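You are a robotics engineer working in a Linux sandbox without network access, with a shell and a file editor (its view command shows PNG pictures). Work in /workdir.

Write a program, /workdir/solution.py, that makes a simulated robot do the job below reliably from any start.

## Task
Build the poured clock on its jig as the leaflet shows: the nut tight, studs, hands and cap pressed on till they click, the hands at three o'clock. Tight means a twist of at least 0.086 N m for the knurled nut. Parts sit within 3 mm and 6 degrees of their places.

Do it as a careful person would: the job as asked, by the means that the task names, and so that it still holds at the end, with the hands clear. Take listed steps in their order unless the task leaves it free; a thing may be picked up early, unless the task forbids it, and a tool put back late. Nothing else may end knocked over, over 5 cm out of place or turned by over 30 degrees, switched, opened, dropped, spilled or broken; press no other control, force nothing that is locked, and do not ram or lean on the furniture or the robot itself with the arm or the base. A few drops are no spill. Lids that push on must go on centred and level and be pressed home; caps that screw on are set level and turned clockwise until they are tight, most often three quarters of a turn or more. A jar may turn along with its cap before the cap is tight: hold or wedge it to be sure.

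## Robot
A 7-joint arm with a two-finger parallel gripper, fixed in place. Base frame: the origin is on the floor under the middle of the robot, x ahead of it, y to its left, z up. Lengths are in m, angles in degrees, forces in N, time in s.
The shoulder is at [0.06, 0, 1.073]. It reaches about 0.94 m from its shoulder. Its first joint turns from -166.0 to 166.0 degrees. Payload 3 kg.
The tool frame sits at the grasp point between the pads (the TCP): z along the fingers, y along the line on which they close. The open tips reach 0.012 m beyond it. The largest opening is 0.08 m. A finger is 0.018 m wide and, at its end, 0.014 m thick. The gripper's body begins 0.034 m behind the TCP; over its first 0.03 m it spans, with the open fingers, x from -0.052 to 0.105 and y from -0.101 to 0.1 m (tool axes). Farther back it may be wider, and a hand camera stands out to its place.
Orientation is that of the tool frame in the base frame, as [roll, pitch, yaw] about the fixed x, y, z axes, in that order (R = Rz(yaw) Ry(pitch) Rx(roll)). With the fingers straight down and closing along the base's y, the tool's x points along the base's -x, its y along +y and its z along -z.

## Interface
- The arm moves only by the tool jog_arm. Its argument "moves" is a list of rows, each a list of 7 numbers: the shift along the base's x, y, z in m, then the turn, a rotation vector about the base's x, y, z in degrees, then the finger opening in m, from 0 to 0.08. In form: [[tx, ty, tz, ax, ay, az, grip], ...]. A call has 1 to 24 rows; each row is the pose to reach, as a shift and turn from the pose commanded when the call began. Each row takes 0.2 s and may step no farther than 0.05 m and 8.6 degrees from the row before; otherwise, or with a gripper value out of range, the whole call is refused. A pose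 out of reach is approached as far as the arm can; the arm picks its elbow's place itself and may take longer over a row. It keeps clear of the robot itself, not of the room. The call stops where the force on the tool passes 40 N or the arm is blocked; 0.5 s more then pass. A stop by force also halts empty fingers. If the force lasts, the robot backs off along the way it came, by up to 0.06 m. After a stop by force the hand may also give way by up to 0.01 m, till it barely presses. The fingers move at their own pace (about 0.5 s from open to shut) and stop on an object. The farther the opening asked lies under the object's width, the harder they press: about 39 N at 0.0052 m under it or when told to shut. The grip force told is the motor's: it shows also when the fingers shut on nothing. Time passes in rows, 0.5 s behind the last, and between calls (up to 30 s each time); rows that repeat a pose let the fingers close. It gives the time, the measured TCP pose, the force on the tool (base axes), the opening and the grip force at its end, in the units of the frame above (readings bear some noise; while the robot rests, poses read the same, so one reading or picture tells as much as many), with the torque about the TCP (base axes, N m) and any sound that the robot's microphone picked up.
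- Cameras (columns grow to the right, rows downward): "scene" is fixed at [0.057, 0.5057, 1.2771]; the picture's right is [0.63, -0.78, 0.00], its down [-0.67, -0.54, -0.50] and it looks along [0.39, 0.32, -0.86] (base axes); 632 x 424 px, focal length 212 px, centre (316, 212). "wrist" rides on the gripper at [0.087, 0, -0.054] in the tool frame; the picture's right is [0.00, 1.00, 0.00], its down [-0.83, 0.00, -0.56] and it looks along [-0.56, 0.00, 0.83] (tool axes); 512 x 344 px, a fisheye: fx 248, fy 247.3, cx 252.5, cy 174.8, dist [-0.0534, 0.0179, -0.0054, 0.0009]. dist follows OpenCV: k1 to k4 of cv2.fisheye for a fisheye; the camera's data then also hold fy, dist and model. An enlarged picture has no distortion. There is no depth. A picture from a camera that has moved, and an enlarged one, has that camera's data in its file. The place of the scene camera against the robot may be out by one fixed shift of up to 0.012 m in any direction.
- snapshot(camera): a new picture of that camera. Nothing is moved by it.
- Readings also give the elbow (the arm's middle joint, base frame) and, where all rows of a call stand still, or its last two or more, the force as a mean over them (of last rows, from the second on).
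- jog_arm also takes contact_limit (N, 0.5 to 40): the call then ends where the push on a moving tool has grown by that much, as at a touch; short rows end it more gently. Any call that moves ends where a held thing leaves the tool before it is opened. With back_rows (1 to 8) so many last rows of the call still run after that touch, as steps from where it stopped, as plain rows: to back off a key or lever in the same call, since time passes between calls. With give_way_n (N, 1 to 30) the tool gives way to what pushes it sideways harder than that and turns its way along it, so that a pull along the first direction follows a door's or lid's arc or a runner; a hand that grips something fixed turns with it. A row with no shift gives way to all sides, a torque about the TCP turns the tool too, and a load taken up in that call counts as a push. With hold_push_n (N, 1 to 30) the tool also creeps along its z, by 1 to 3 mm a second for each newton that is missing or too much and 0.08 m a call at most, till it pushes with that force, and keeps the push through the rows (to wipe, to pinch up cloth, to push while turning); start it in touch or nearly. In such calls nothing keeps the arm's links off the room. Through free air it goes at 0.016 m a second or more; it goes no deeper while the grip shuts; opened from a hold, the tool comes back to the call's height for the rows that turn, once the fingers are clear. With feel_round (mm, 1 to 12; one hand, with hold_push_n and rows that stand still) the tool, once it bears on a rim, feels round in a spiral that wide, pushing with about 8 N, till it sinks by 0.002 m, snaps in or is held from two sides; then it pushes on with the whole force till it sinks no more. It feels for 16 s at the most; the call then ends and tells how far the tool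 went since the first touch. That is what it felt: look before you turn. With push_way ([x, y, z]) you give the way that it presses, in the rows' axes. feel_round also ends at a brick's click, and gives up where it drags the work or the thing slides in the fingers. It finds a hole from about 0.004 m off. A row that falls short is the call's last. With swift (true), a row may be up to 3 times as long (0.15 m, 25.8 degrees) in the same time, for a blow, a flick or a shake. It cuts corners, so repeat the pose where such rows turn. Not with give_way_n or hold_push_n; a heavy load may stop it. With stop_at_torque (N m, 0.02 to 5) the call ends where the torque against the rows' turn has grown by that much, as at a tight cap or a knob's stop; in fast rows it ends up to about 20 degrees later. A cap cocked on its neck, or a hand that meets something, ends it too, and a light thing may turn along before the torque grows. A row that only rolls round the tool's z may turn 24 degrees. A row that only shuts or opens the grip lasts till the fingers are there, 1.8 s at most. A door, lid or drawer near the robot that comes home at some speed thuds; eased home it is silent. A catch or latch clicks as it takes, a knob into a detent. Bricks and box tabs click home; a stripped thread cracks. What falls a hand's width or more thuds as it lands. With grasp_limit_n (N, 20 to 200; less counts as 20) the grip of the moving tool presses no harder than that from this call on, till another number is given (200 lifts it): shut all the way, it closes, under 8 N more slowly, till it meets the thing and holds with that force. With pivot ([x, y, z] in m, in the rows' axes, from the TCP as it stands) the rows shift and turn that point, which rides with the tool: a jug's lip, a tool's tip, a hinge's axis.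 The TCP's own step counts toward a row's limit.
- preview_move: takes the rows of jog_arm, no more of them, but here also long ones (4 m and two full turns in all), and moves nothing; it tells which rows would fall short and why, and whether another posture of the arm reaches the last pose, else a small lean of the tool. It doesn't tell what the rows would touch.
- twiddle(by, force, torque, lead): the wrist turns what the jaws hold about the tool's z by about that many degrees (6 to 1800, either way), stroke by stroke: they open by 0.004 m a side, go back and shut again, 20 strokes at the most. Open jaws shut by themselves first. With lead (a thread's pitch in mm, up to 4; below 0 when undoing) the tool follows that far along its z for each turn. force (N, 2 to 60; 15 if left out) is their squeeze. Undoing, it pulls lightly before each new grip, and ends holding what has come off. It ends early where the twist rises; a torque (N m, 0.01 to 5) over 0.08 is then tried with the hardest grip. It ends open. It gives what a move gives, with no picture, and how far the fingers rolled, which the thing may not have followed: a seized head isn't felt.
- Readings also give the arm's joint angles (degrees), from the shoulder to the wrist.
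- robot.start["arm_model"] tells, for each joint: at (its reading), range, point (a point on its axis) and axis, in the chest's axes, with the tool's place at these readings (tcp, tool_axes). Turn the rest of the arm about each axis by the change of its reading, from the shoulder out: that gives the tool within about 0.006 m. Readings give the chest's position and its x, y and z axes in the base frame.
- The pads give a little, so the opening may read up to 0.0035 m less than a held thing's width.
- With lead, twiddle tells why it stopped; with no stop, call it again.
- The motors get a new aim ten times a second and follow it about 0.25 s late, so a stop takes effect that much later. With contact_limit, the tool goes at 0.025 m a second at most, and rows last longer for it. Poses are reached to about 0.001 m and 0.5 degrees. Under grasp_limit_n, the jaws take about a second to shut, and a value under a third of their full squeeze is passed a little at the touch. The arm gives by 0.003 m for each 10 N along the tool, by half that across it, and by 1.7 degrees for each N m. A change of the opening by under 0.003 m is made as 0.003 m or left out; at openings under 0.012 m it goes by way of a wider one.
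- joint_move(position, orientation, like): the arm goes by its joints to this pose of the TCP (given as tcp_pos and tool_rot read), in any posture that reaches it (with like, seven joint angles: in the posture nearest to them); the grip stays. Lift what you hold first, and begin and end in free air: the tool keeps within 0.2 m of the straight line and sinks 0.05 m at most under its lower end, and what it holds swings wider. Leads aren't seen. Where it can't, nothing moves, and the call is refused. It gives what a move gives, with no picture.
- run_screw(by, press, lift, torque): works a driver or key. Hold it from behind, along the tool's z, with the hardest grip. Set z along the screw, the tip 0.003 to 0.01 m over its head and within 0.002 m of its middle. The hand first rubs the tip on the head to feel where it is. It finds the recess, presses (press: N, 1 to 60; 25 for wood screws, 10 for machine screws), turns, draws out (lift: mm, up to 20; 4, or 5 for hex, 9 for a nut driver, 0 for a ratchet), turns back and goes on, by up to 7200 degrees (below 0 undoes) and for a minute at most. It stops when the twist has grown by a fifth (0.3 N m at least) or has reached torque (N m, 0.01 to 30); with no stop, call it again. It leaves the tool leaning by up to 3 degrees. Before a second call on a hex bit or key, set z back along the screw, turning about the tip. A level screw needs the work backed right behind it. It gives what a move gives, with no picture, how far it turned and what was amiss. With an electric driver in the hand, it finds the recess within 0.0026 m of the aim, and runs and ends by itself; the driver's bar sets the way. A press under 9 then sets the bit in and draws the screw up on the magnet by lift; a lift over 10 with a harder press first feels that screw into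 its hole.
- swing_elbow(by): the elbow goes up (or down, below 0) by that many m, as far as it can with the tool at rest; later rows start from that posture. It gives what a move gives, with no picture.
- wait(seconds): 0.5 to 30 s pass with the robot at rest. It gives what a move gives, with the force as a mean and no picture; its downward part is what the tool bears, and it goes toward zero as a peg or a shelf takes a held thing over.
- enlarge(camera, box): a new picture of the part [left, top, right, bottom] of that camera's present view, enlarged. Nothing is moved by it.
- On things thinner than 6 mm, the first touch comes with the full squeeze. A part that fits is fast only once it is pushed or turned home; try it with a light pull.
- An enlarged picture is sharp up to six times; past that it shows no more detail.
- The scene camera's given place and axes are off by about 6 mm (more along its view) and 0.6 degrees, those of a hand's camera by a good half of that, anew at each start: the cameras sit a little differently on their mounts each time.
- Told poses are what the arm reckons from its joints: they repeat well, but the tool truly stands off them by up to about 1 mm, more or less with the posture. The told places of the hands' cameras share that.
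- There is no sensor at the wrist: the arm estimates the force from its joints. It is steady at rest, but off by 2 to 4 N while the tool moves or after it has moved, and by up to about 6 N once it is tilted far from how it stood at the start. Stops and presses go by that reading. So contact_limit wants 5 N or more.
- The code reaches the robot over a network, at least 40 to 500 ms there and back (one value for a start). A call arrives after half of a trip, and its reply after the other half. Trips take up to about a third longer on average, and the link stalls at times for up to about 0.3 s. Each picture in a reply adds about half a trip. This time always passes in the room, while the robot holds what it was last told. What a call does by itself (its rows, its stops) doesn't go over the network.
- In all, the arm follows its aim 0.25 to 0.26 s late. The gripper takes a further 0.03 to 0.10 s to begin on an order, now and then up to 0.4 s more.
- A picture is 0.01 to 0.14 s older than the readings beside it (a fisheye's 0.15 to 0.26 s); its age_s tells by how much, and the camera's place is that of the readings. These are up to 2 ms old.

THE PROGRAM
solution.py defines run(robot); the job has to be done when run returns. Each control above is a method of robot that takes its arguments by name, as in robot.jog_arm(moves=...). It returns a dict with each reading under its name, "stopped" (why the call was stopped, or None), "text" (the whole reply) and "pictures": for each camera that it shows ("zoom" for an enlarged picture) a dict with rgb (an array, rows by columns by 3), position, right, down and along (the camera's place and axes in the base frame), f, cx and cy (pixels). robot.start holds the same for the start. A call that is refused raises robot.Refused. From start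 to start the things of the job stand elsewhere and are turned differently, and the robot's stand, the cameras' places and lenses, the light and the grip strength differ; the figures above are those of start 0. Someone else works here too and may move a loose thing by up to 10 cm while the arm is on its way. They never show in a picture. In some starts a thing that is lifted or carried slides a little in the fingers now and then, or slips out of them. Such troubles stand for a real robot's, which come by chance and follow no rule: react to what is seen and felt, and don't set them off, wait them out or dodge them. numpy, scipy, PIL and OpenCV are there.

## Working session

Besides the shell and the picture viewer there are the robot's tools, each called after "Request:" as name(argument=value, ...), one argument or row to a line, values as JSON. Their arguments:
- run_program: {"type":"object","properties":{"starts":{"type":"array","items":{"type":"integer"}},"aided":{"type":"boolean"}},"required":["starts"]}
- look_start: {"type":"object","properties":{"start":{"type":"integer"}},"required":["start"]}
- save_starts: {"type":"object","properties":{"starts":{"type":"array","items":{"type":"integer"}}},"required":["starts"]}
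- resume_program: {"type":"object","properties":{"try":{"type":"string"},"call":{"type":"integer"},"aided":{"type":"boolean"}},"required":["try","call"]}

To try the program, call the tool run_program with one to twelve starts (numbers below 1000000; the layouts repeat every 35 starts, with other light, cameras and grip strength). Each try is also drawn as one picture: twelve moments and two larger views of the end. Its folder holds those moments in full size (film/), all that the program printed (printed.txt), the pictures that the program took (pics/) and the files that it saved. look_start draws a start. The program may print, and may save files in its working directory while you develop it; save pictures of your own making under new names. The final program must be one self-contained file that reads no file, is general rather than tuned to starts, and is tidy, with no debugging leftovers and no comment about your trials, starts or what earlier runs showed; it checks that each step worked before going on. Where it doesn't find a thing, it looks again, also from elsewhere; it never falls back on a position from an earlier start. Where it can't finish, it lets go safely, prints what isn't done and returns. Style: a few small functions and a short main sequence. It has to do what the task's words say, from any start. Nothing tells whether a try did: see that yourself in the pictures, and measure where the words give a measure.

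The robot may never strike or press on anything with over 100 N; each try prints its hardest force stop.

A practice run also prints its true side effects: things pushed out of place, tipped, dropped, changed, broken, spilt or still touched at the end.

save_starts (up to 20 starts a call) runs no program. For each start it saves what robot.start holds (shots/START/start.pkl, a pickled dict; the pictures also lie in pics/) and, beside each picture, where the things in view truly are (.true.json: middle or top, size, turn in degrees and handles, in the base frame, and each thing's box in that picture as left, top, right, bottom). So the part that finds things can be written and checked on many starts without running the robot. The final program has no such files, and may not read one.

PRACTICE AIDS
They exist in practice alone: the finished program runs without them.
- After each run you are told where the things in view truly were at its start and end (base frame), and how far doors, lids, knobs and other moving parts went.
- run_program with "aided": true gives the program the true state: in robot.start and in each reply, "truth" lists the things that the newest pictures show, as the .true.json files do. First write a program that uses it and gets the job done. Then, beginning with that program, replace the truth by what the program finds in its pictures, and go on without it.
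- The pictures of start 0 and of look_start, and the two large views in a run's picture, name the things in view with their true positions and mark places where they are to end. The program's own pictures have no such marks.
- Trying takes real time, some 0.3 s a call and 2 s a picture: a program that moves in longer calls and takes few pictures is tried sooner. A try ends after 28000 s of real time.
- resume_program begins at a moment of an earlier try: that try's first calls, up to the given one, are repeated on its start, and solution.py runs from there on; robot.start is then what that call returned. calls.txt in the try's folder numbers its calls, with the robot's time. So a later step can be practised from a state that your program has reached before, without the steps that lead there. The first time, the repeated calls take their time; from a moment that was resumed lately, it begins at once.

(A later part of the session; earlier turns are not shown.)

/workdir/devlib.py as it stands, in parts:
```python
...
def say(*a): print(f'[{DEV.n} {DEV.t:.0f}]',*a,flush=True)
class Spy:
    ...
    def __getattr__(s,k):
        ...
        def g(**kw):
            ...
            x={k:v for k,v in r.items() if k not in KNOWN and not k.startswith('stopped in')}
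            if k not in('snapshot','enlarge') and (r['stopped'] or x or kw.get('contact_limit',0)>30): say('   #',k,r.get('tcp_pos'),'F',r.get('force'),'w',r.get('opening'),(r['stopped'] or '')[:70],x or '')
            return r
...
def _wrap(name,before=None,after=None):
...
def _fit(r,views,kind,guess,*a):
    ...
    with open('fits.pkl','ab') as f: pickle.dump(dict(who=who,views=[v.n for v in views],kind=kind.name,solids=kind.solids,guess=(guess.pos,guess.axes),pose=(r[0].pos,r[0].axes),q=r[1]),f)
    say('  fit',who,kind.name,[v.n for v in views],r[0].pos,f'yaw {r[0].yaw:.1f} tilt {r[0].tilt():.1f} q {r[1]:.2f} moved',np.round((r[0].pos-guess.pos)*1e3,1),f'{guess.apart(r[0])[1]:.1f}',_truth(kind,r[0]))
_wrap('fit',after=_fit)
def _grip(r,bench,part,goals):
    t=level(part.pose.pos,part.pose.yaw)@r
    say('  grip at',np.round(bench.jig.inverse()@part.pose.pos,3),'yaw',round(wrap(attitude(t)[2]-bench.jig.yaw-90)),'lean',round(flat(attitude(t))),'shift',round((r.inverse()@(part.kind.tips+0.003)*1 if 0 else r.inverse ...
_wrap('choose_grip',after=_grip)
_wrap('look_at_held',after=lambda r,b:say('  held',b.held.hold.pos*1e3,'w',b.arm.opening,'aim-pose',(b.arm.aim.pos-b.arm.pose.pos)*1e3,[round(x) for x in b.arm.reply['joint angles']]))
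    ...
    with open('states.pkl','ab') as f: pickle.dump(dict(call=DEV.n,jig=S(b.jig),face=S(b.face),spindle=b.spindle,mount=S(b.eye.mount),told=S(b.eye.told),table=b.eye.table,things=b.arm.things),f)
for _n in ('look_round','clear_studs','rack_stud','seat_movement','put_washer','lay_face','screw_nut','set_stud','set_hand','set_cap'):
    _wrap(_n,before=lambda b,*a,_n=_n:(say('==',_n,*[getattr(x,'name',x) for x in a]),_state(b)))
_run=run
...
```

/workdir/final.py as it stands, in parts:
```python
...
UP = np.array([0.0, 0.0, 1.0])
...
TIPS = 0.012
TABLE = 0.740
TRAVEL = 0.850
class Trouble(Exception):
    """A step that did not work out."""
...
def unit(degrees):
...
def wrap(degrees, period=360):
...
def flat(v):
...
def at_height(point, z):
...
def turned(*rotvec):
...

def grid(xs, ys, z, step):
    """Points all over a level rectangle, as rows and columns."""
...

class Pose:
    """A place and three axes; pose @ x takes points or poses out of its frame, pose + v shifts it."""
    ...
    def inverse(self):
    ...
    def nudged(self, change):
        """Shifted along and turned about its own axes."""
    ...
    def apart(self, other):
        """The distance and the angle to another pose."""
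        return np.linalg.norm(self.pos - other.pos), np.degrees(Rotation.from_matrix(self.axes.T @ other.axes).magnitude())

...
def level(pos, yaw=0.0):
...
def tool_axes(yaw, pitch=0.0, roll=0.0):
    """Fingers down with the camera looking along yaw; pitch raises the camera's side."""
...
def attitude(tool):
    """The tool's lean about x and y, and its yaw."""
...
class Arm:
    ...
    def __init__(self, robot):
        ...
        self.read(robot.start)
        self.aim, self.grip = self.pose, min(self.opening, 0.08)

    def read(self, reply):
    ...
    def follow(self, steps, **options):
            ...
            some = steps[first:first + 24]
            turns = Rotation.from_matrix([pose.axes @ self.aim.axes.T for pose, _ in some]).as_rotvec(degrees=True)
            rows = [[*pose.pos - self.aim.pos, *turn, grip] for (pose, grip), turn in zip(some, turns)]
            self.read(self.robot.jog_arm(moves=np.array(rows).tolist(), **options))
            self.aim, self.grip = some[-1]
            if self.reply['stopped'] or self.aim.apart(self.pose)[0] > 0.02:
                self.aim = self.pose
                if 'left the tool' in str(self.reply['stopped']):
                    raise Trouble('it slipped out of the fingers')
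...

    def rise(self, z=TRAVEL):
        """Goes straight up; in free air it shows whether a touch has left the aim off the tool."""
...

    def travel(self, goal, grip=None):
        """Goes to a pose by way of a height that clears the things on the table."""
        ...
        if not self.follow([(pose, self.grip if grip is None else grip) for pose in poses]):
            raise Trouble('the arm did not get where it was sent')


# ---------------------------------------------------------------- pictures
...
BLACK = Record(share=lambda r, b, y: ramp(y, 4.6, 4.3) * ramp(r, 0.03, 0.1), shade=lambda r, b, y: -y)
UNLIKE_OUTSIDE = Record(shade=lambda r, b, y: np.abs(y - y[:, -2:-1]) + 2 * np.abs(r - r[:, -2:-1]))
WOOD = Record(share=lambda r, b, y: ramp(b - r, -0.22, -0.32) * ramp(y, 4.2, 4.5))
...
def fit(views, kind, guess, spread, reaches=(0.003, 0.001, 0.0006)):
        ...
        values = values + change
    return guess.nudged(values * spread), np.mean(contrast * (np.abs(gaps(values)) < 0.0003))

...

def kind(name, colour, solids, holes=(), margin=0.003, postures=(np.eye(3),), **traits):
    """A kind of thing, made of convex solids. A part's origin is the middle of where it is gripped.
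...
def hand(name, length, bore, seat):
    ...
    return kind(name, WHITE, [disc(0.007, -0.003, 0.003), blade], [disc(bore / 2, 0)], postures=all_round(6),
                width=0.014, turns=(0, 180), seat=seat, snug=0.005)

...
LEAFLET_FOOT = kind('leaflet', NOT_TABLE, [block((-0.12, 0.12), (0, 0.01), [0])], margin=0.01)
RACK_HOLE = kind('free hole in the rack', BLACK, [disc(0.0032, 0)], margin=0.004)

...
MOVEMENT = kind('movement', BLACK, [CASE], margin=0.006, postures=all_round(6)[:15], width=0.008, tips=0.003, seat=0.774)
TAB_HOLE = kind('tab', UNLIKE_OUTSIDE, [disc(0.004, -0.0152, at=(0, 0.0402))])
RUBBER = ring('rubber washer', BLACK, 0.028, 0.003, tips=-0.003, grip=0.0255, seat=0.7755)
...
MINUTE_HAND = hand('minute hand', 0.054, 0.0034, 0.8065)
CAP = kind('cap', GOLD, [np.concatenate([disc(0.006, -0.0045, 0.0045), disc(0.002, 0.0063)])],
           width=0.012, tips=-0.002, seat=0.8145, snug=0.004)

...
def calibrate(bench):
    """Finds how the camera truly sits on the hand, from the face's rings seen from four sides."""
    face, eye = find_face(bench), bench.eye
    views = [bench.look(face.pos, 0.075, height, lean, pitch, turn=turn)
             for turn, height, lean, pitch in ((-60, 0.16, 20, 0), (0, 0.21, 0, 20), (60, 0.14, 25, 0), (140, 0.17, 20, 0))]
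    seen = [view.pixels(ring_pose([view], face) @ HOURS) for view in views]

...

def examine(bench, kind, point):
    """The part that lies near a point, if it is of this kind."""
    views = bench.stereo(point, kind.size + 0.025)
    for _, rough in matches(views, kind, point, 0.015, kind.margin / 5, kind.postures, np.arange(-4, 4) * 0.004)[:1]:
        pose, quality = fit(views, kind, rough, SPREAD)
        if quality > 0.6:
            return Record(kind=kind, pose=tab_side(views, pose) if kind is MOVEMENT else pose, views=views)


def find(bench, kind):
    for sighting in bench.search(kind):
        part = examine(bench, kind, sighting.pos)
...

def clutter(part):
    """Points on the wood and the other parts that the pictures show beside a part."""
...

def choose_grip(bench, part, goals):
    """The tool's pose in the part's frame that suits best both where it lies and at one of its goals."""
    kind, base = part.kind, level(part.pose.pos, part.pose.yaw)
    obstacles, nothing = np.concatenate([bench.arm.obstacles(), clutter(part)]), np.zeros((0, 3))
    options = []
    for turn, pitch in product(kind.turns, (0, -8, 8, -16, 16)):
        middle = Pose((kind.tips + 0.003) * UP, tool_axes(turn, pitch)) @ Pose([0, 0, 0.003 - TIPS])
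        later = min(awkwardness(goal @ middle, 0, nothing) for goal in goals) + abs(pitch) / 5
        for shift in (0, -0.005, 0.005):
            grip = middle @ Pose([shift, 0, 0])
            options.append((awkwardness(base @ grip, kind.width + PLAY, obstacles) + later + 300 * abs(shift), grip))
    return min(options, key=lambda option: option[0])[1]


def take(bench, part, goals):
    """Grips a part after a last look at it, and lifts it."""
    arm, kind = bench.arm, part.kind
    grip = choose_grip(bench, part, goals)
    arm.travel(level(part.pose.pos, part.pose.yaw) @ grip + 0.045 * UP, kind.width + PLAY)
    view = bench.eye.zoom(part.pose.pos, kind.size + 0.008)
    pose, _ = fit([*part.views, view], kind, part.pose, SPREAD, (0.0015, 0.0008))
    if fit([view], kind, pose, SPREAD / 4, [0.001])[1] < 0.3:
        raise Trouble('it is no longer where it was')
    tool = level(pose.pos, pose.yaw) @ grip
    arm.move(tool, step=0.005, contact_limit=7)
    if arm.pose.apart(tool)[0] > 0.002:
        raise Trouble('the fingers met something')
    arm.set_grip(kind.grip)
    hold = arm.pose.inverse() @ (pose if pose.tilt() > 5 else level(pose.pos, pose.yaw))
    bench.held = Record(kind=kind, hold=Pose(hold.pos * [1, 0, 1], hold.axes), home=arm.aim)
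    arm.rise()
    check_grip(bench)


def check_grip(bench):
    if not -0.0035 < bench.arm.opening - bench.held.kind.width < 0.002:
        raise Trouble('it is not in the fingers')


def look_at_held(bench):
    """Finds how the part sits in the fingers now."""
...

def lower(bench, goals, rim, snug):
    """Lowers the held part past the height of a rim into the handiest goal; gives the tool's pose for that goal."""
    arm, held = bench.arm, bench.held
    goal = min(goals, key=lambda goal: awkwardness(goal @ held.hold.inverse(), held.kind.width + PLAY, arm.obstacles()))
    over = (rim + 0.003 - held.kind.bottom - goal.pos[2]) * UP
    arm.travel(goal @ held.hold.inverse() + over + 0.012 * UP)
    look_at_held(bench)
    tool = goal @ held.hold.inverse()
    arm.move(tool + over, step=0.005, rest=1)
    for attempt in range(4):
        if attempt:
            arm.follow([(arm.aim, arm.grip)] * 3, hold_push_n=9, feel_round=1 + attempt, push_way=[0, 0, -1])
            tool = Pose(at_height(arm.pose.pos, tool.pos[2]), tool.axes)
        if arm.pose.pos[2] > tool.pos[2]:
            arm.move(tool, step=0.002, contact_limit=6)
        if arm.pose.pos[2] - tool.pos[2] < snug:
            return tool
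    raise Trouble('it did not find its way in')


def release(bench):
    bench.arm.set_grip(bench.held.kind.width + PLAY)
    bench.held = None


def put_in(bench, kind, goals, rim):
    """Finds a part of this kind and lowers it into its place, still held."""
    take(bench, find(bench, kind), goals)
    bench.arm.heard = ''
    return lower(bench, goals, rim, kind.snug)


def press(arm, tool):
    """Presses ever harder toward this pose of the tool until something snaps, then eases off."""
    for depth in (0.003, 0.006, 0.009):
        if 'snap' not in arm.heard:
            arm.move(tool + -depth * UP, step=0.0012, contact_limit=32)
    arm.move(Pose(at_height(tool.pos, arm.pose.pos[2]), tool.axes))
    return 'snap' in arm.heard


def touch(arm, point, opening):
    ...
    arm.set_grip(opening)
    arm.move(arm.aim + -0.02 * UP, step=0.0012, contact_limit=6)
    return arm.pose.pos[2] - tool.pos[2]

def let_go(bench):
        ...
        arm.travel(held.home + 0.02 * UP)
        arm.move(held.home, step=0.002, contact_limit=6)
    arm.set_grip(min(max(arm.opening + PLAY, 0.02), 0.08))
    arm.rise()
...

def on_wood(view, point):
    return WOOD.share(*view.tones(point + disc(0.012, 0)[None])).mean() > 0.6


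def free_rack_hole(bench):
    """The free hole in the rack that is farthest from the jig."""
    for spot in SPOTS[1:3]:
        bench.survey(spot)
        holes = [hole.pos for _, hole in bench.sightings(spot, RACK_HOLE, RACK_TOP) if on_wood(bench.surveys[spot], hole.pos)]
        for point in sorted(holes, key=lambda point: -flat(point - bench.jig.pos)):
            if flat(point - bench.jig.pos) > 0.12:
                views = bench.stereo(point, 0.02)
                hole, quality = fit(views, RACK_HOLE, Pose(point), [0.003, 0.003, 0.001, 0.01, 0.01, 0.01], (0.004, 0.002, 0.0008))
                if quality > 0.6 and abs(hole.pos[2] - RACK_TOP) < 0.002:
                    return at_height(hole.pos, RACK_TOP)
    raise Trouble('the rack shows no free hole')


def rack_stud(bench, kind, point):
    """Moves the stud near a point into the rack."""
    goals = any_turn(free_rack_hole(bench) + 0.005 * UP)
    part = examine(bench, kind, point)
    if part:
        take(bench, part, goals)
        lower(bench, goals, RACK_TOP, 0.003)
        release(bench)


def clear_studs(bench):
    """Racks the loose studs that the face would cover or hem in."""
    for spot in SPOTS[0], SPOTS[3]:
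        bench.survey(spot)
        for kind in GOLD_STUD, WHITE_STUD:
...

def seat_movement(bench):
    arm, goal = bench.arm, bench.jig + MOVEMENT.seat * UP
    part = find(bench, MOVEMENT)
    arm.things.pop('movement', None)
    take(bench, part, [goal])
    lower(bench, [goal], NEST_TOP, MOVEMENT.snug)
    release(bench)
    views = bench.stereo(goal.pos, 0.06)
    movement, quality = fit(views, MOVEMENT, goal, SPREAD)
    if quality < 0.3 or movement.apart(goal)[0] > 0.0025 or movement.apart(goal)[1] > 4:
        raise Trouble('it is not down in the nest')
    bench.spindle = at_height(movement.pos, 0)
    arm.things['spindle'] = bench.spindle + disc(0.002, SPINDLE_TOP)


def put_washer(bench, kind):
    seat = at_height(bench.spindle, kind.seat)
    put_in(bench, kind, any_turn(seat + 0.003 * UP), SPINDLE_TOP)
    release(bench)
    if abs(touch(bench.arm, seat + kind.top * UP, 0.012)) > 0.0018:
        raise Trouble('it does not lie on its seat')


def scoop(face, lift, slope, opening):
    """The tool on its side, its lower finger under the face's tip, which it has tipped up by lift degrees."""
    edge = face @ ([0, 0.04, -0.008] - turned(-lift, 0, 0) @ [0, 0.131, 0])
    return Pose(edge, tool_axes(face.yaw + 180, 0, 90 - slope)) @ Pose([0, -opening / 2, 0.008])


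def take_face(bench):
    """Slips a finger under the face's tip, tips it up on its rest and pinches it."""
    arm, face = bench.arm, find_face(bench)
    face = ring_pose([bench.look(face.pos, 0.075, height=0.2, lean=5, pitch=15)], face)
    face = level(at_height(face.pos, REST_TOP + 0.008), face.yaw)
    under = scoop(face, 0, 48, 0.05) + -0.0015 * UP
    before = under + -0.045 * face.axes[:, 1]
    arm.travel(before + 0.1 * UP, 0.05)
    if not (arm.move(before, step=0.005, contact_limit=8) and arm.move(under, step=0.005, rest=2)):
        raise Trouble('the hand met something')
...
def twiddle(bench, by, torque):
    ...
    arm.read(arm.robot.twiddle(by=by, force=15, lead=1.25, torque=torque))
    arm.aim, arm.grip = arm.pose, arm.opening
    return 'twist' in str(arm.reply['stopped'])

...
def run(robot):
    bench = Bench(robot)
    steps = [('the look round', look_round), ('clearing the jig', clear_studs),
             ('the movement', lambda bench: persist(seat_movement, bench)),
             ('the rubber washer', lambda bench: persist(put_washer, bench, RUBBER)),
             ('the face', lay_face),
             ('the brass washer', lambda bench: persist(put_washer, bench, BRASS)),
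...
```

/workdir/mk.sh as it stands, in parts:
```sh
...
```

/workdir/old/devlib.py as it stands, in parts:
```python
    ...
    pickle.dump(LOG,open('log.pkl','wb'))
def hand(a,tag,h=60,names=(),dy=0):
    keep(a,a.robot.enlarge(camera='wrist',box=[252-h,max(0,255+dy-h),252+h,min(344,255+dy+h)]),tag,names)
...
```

View /workdir/pics/m.png

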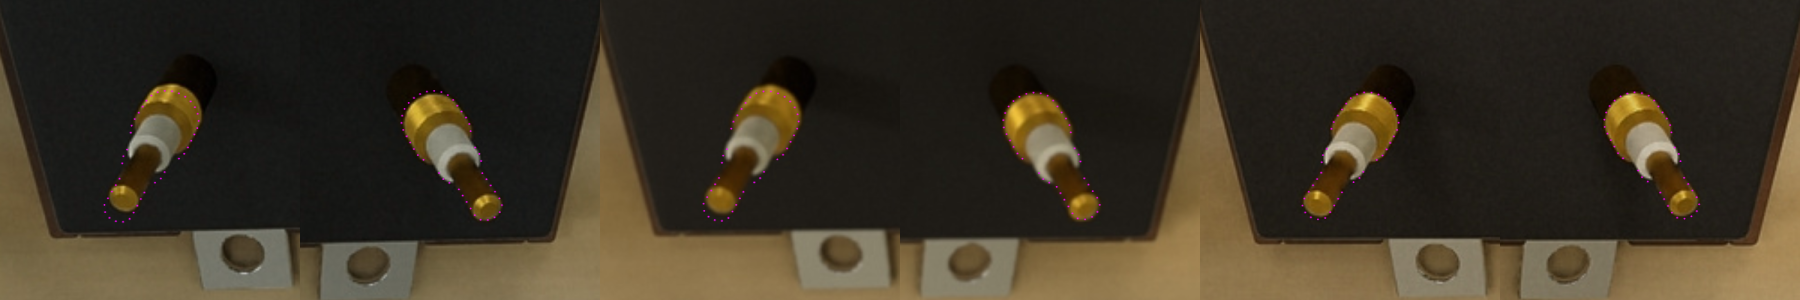

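```bash
cd /workdir && cat > edit1.py <<'EOF'
import re
def sub(path, old, new, count=1):
    s=open(path).read()
    assert old in s, (path, old[:60])
    open(path,'w').write(s.replace(old,new,count))
def block(path, start, end, new):
    s=open(path).read(); i=s.index(start); j=s.index(end,i) if end else len(s)
    open(path,'w').write(s[:i]+new+s[j:])
A,B,C,D,E,F=[f'/workdir/src/{n}.py' for n in 'a_base b_see c_kit d_find e_handle f_steps'.split()]
EOF
cat > e1.py <<'EOF'
from edit1 import *
sub(A,"""        self.aim, self.grip = self.pose, min(self.opening, 0.08)
""","""        self.aim, self.grip, self.rests = self.pose, min(self.opening, 0.08), 0
""")
sub(A,"""            if self.reply['stopped'] or self.aim.apart(self.pose)[0] > 0.02:
                self.aim = self.pose
""","""            if self.reply['stopped'] or 'hold_push_n' in options or self.aim.apart(self.pose)[0] > 0.02:
                self.aim, self.rests = self.pose, 0
""")
block(A,"    def rise(self","    def travel",'''    def sink(self, goal, limit=7):
        """Goes down to a pose, slowly at the end, and stops at a touch; gives how far over the pose it is then."""
        near = goal + np.clip(self.aim.pos[2] - goal.pos[2], 0, 0.008) * UP
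        poses = path(self.aim, near, 0.005) + path(near, goal, 0.0015)
        self.follow([(pose, self.grip) for pose in poses], contact_limit=limit)
        return self.pose.pos[2] - goal.pos[2]

    def settle(self):
        """Draws the aim toward the pose that is measured in free air, since the two part at each touch."""
        self.rests += 1
        gap = self.aim.inverse() @ self.pose
        self.aim = self.aim.nudged(np.r_[gap.pos, rotvec(gap.axes)] / min(self.rests, 6))

    def rise(self, z=TRAVEL):
        if self.pose.pos[2] < z - 0.005 and self.move(raised(self.aim, z), rest=1):
            self.settle()

''')
sub(A,"""            raise Trouble('the arm did not get where it was sent')
""","""            raise Trouble('the arm did not get where it was sent')
        self.settle()
""")
sub(A,'''def grid(''','''def rotvec(axes):
    return Rotation.from_matrix(axes).as_rotvec(degrees=True)


def grid(''')
sub(A,"np.degrees(Rotation.from_matrix(self.axes.T @ other.axes).magnitude())","np.linalg.norm(rotvec(self.axes.T @ other.axes))")
sub(A,"""            turns = Rotation.from_matrix([pose.axes @ self.aim.axes.T for pose, _ in some]).as_rotvec(degrees=True)
            rows = [[*pose.pos - self.aim.pos, *turn, grip] for (pose, grip), turn in zip(some, turns)]
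""","""            rows = [[*pose.pos - self.aim.pos, *rotvec(pose.axes @ self.aim.axes.T), grip] for pose, grip in some]
""")
# pictures
sub(B,"UNLIKE_OUTSIDE =","""DARK = Record(share=lambda r, b, y: ramp(y, 4.8, 3.5), shade=BLACK.shade)
BRIGHT = Record(shade=lambda r, b, y: y)
UNLIKE_OUTSIDE =""")
sub(B,"""    return guess.nudged(values * spread), np.mean(contrast * (np.abs(gaps(values)) < 0.0003))""",
"""    pixel = np.concatenate([flat(t.pull) for t in traces])
    return guess.nudged(values * spread), np.mean(contrast * (np.abs(gaps(values)) < 0.00025 + pixel))""")
# kit
block(C,"def kind(","def hand(",'''def kind(name, colour, solids, holes=(), margin=0.003, postures=(np.eye(3),), width=0.0, **traits):
    """A kind of thing, made of convex solids. A part's origin is the middle of where it is gripped.

    widths: of that place, for each yaw of the tool; tips: the fingertips' height there; grip: the opening
    asked to hold it; seat: its origin's height once it is fitted; snug: how far over its seat it first
    bears when it has found its way in; fallen: the kinds that it turns into when it falls over."""
    corners = np.concatenate(solids)
    traits = {'widths': dict.fromkeys(range(0, 360, 15), width), 'tips': -0.0015, 'grip': 0.0, 'snug': 0.002, 'fallen': (), **traits}
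    return Record(name=name, colour=colour, solids=solids, holes=holes, margin=margin, postures=postures, width=width,
                  corners=corners, size=np.linalg.norm(corners, axis=1).max(), top=corners[:, 2].max(), **traits)


def may_fall(upright):
    """Adds the part on its side, with its foot toward x and its origin halfway along."""
    length = np.ptp(upright.corners[:, 2])
    side = Pose([upright.top - length / 2, 0, 0], turned(0, -90, 0))
    upright.fallen = [kind(upright.name, upright.colour, [side @ solid for solid in upright.solids], postures=all_round(10),
                           width=upright.width, widths={0: upright.width, 90: length, 180: upright.width, 270: length},
                           tips=0.002 - upright.width / 2, upright=upright)]
    return upright


def ring(name, colour, width, thickness, **traits):
    return kind(name, colour, [disc(width / 2, -thickness / 2, thickness / 2)], [disc(0.0042, 0)], width=width, **traits)


def stud(name, colour, width):
    head = np.concatenate([disc(width / 2, -0.0045, 0.0037), disc(width / 2 - 0.0008, 0.0045)])
    peg = np.concatenate([disc(0.0025, -0.0045, -0.0097), disc(0.0015, -0.0115)])
    return may_fall(kind(name, colour, [head, peg], width=width, seat=0.7895, snug=0.0059))


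''')
sub(C,"width=0.014, turns=(0, 180), seat","widths={0: 0.014, 180: 0.014}, seat")
sub(C,"kind('free hole in the rack', BLACK,","kind('hole', DARK,")
sub(C,"TAB_HOLE =","""SPINDLE = kind('spindle', BRIGHT, [disc(0.004, 0.013, 0.020), disc(0.00275, 0.020, 0.0295), disc(0.0017, 0.0295, 0.042)])
TAB_HOLE =""")
sub(C,"""CAP = kind('cap', GOLD, [np.concatenate([disc(0.006, -0.0045, 0.0045), disc(0.002, 0.0063)])],
           width=0.012, tips=-0.002, seat=0.8145, snug=0.004)""","""CAP = may_fall(kind('cap', GOLD, [np.concatenate([disc(0.006, -0.0045, 0.0045), disc(0.002, 0.0063)])],
                    width=0.012, tips=-0.002, seat=0.8145, snug=0.004))""")
sub(C,"HOURS =","STUDS = GOLD_STUD, WHITE_STUD = stud('gold stud', GOLD, 0.015), stud('white stud', WHITE, 0.012)\nHOURS =") if 0 else None
# finding
sub(D,"""    views = [bench.look(face.pos, 0.075, height, lean, pitch, turn=turn)
             for turn, height, lean, pitch in ((-60, 0.16, 20, 0), (0, 0.21, 0, 20), (60, 0.14, 25, 0), (140, 0.17, 20, 0))]
""","""    views = [bench.look(face.pos, 0.075, *stand) for stand in (
        (0.16, 20, 0, 0, -60), (0.21, 0, 20, 0, 0), (0.15, 20, 0, -0.06, 0), (0.15, 20, 0, 0.06, 0), (0.14, 25, 0, 0, 60), (0.17, 20, 0, 0, 140))]
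""")
sub(D,"seen from four sides","seen from all sides")
block(D,"def examine(","def find(bench",'''def examine(bench, kind, point):
    """The part of this kind that stands or lies near a point, or None."""
    views, parts = bench.stereo(point, kind.size + 0.025), []
    for shape in kind, *kind.fallen:
        for _, rough in matches(views, shape, point, 0.015, kind.margin / 5, shape.postures, np.arange(-4, 4) * 0.004)[:1]:
            pose, quality = fit(views, shape, rough, SPREAD)
            parts.append(Record(kind=shape, pose=tab_side(views, pose) if kind is MOVEMENT else pose, views=views, quality=quality))
    return max([part for part in parts if part.quality > 0.6], key=lambda part: part.quality, default=None)


''')
block(D,"def clutter(",None,'''def on_wood(view, point):
    tones = view.tones(point + disc(0.011, 0)[None])
    return np.mean(WOOD.share(*tones) - GOLD.share(*tones)) > 0.6


def free_rack_hole(bench):
    """An empty hole in the rack, one toward its front if it may be."""
    for middle in (0.2, -0.03), (0.2, -0.09), (0.2, 0.05):
        view = bench.look(bench.jig @ [*middle, RACK_TOP], 0.14, height=0.25, lean=3, pitch=20)
        holes = matches([view], RACK_HOLE, bench.jig @ [*middle, RACK_TOP], 0.12, 0.001, RACK_HOLE.postures)
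        places = [bench.jig.inverse() @ hole.pos for score, hole in holes if score > 0.4 and on_wood(view, hole.pos)]
        for place in sorted([place for place in places if 0.14 < place[0] < 0.275], key=lambda place: place[1]):
            guess = Pose(bench.jig @ place)
            hole, quality = fit(bench.stereo(guess.pos, 0.02), RACK_HOLE, guess, [0.002, 0.002, 0.001, 0.01, 0.01, 0.01])
            if quality > 0.7 and abs(hole.pos[2] - RACK_TOP) < 0.002:
                return at_height(hole.pos, RACK_TOP)
    raise Trouble('the rack shows no free hole')


def clutter(bench, part):
    """Points on the wood and the other parts that the pictures show beside a part; the jig's flat lugs are none."""
    points = []
    for z, colours in ((RACK_TOP, [WOOD]), (part.pose.pos[2] + 0.003, [GOLD, WHITE])):
        plane = around(at_height(part.pose.pos, z), 0.035, 0.0015)
        taken = np.min([sum(colour.share(*view.tones(plane)) for colour in colours) for view in part.views], axis=0) > 0.6
        lugs = np.all(np.abs((bench.jig.inverse() @ plane)[..., :2] + [0, 0.005]) < [0.11, 0.016], axis=-1)
        points += list(plane[ndimage.binary_opening(taken) & ~lugs])
    for view, solid in product(part.views, part.kind.solids):
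        hull = cv2.convexHull(view.pixels(part.pose @ solid).astype(np.float32))
        points = [p for p in points if cv2.pointPolygonTest(hull, tuple(view.pixels(p)), True) < -5]
    return np.reshape(points, (-1, 3))
''')
# handling
block(E,"def choose_grip(","def look_at_held",'''def choose_grip(bench, part, goals):
    """The tool's pose in the part's frame, and the width there, that suit best where it lies and at one of its goals."""
    kind, base = part.kind, level(part.pose.pos, part.pose.yaw)
    obstacles, nothing = np.concatenate([bench.arm.obstacles(), clutter(bench, part)]), np.zeros((0, 3))
    options = []
    for (turn, width), pitch in product(kind.widths.items(), (0, -8, 8, -16, 16)):
        middle = Pose((kind.tips + 0.003) * UP, tool_axes(turn, pitch)) @ Pose([0, 0, 0.003 - TIPS])
        later = min(awkwardness(goal @ middle, 0, nothing) for goal in goals) + abs(pitch) / 5
        askew = abs(part.pose.axes[:, 2] @ unit(base.yaw + turn))
        for shift in (0, -0.005, 0.005):
            grip = middle @ Pose([shift, 0, 0])
            cost = awkwardness(base @ grip, width + PLAY, obstacles) + later + 300 * abs(shift) + 20 * askew
            options.append((cost, grip, width))
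    return min(options, key=lambda option: option[0])[1:]


def take(bench, part, grip, width):
    """Grips a part after a last look at it, and lifts it."""
    arm, kind = bench.arm, part.kind
    arm.travel(level(part.pose.pos, part.pose.yaw) @ grip + 0.045 * UP, width + PLAY)
    view = bench.eye.zoom(part.pose.pos, kind.size + 0.008)
    pose, _ = fit([*part.views, view], kind, part.pose, SPREAD, (0.0015, 0.0008))
    if fit([view], kind, pose, SPREAD / 4, [0.001])[1] < 0.3:
        raise Trouble('it is no longer where it was')
    pose = level(pose.pos, pose.yaw)
    if arm.sink(pose @ grip) > 0.0025:
        raise Trouble('the fingers met something')
    arm.set_grip(kind.grip)
    hold = arm.pose.inverse() @ pose
    bench.held = Record(kind=kind, width=width, hold=Pose(hold.pos * [1, 0, 1], hold.axes), home=arm.aim)
    arm.rise()
    check_grip(bench)


def check_grip(bench):
    if not -0.0035 < bench.arm.opening - bench.held.width < 0.002:
        raise Trouble('it is not in the fingers')


''')
block(E,"def lower(","def press(",'''def lower(bench, goals, rim, snug):
    """Lowers the held part past the height of a rim into the handiest goal; gives the tool's pose for that goal."""
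    arm, held = bench.arm, bench.held
    goal = min(goals, key=lambda goal: awkwardness(goal @ held.hold.inverse(), held.width + PLAY, arm.obstacles()))
    over = (rim + 0.003 - (goal @ held.kind.corners)[:, 2].min()) * UP
    arm.travel(goal @ held.hold.inverse() + over + 0.012 * UP)
    look_at_held(bench)
    tool = goal @ held.hold.inverse()
    arm.move(tool + over, step=0.005, rest=1)
    arm.settle()
    for attempt in range(4):
        if attempt:
            arm.follow([(arm.aim, arm.grip)] * 3, hold_push_n=9, feel_round=1 + attempt, push_way=[0, 0, -1])
            tool = Pose(at_height(arm.pose.pos, tool.pos[2]), tool.axes)
        if arm.pose.pos[2] < tool.pos[2] or arm.sink(tool, 6) < snug:
            return tool
    raise Trouble('it did not find its way in')


def release(bench):
    bench.arm.set_grip(bench.held.width + PLAY)
    bench.held = None


def carry(bench, part, goals, rim, snug):
    """Takes a part and lowers it into one of its goals, still held."""
    take(bench, part, *choose_grip(bench, part, goals))
    bench.arm.heard = ''
    return lower(bench, goals, rim, snug)


def stand_up(bench, part):
    """Lays a fallen part in the open, takes it with a tipped hand and tips that back; a stud goes into the rack."""
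    kind, jig = part.kind, bench.jig
    spot = jig @ [0, -0.175, TABLE]
    foot = spot if kind.upright is CAP else free_rack_hole(bench) - 0.005 * UP
    carry(bench, part, [level(spot + kind.width / 2 * UP, jig.yaw + 75)], TABLE, 0.004)
    release(bench)
    part = examine(bench, kind, spot + 0.015 * UP)
    if not part:
        raise Trouble('it rolled away')
    end = kind.corners[:, 0].max()
    take(bench, part, Pose([-end, 0, -kind.width / 2], tool_axes(180, 47)) @ Pose([0.009, 0, -TIPS]), kind.width)
    goal = level(foot, jig.yaw - 90) @ Pose([0.0007, 0, 0], turned(0, 73, 0)) @ Pose([-end, 0, 0])
    lower(bench, [goal], foot[2] + 0.005, 0.008 if kind.upright is CAP else 0.003)
    release(bench)
    return foot


def put_in(bench, kind, goals, rim):
    """Finds a part of this kind and lowers it into its place, still held."""
    part = find(bench, kind)
    if part.kind is not kind:
        part = examine(bench, kind, at_height(stand_up(bench, part), 0.755))
    if not part or part.kind is not kind:
        raise Trouble('it did not stay upright')
    return carry(bench, part, goals, rim, kind.snug)


''')
sub(E,"""    arm.move(arm.aim + -0.02 * UP, step=0.0012, contact_limit=6)
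""","""    arm.sink(arm.aim + -0.018 * UP, 6)
""")
sub(E,"""        arm.move(held.home, step=0.002, contact_limit=6)
""","""        arm.sink(held.home)
""")
block(F,"def on_wood(","def put_washer",'''def seat_movement(bench):
    arm, goal = bench.arm, bench.jig + MOVEMENT.seat * UP
    arm.things.pop('movement', None)
    put_in(bench, MOVEMENT, [goal], NEST_TOP)
    release(bench)
    spindle, quality = fit(bench.stereo(goal.pos + 0.025 * UP, 0.03), SPINDLE, goal, [0.002, 0.002, 0.003, 0.01, 0.01, 0.01], (0.002, 0.001, 0.0006))
    if quality < 0.4 or spindle.apart(goal)[0] > 0.003:
        raise Trouble('it is not down in the nest')
    bench.spindle = at_height(spindle.pos, 0)
    arm.things['spindle'] = bench.spindle + disc(0.002, SPINDLE_TOP)


def stud_in_the_way(bench):
    """A loose stud that the face would cover or hem in, or None."""
    for spot in SPOTS[0], SPOTS[3]:
        bench.survey(spot)
        seen = [(score, kind, pose.pos) for kind in (GOLD_STUD, WHITE_STUD) for score, pose in bench.sightings(spot, kind)]
        for score, kind, point in sorted(seen, key=lambda sighting: -sighting[0]):
            distance = flat(point - bench.spindle)
            if score > 0.4 and 0.03 < distance < 0.16 and not (distance > 0.11 and on_wood(bench.surveys[spot], point)):
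                part = examine(bench, kind, point)
                if part:
                    return part


def clear_studs(bench):
    for _ in range(12):
        part = stud_in_the_way(bench)
        if not part:
            return
        if part.kind.fallen:
            carry(bench, part, any_turn(free_rack_hole(bench) + 0.005 * UP), RACK_TOP, 0.003)
            release(bench)
        else:
            stand_up(bench, part)


''')
sub(F,"""    arm.aim, arm.grip = arm.pose, arm.opening
""","""    arm.aim, arm.grip, arm.rests = arm.pose, arm.opening, 0
""")
sub(F,"""    steps = [('the look round', look_round), ('clearing the jig', clear_studs),
             ('the movement', lambda bench: persist(seat_movement, bench)),
""","""    steps = [('the look round', look_round),
             ('the movement', lambda bench: persist(seat_movement, bench)),
             ('clearing the jig', lambda bench: persist(clear_studs, bench)),
""")
L='/workdir/devlib.py'
block(L,"def _grip(","_wrap('choose_grip'",'''def _grip(r,bench,part,goals):
    g,w=r; t=level(part.pose.pos,part.pose.yaw)@g
    say('  grip at',np.round(bench.jig.inverse()@part.pose.pos,3),'yaw',round(wrap(attitude(t)[2]-bench.jig.yaw-90)),'lean',round(flat(attitude(t))),'shift',round((g.inverse()@((part.kind.tips+0.003)*UP))[0]*1e3),'w',round(w,4),'clear',np.round(clearances(t,w+PLAY,np.array([p for p in np.concatenate([bench.arm.obstacles(),clutter(bench,part)]) if p[2]>t.pos[2]-TIPS-0.0005]))*1e3),'over',round(overreach(t)*1e3))
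''')
sub(L,"'rack_stud',","'stand_up',")
sub(L,"getattr(x,'name',x)","getattr(x,'name',x if isinstance(x,int) else '')")
sub(L,"say('  fit',who,kind.name,","say('  fit',who,kind.name+('(lying)' if hasattr(kind,'upright') else ''),")
sub(L,"(r['stopped'] or '')[:70]","(r['stopped'] or '').replace('the force on the tool changed by as much as was asked','touch')[:70]")
EOF
python3 e1.py && grep -n "\.bottom\|\.turns\|kind.width" src/*.py | cut -c1-170; ./mk.sh
```

```text
src/e_handle.py:21:    for (turn, width), pitch in product(kind.widths.items(), (0, -8, 8, -16, 16)):
src/e_handle.py:101:    carry(bench, part, [level(spot + kind.width / 2 * UP, jig.yaw + 75)], TABLE, 0.004)
src/e_handle.py:107:    take(bench, part, Pose([-end, 0, -kind.width / 2], tool_axes(180, 47)) @ Pose([0.009, 0, -TIPS]), kind.width)
src/f_steps.py:167:    bench.arm.things[hour] = seat + disc(kind.width / 2, kind.top)[::3]
1049 final.py
```

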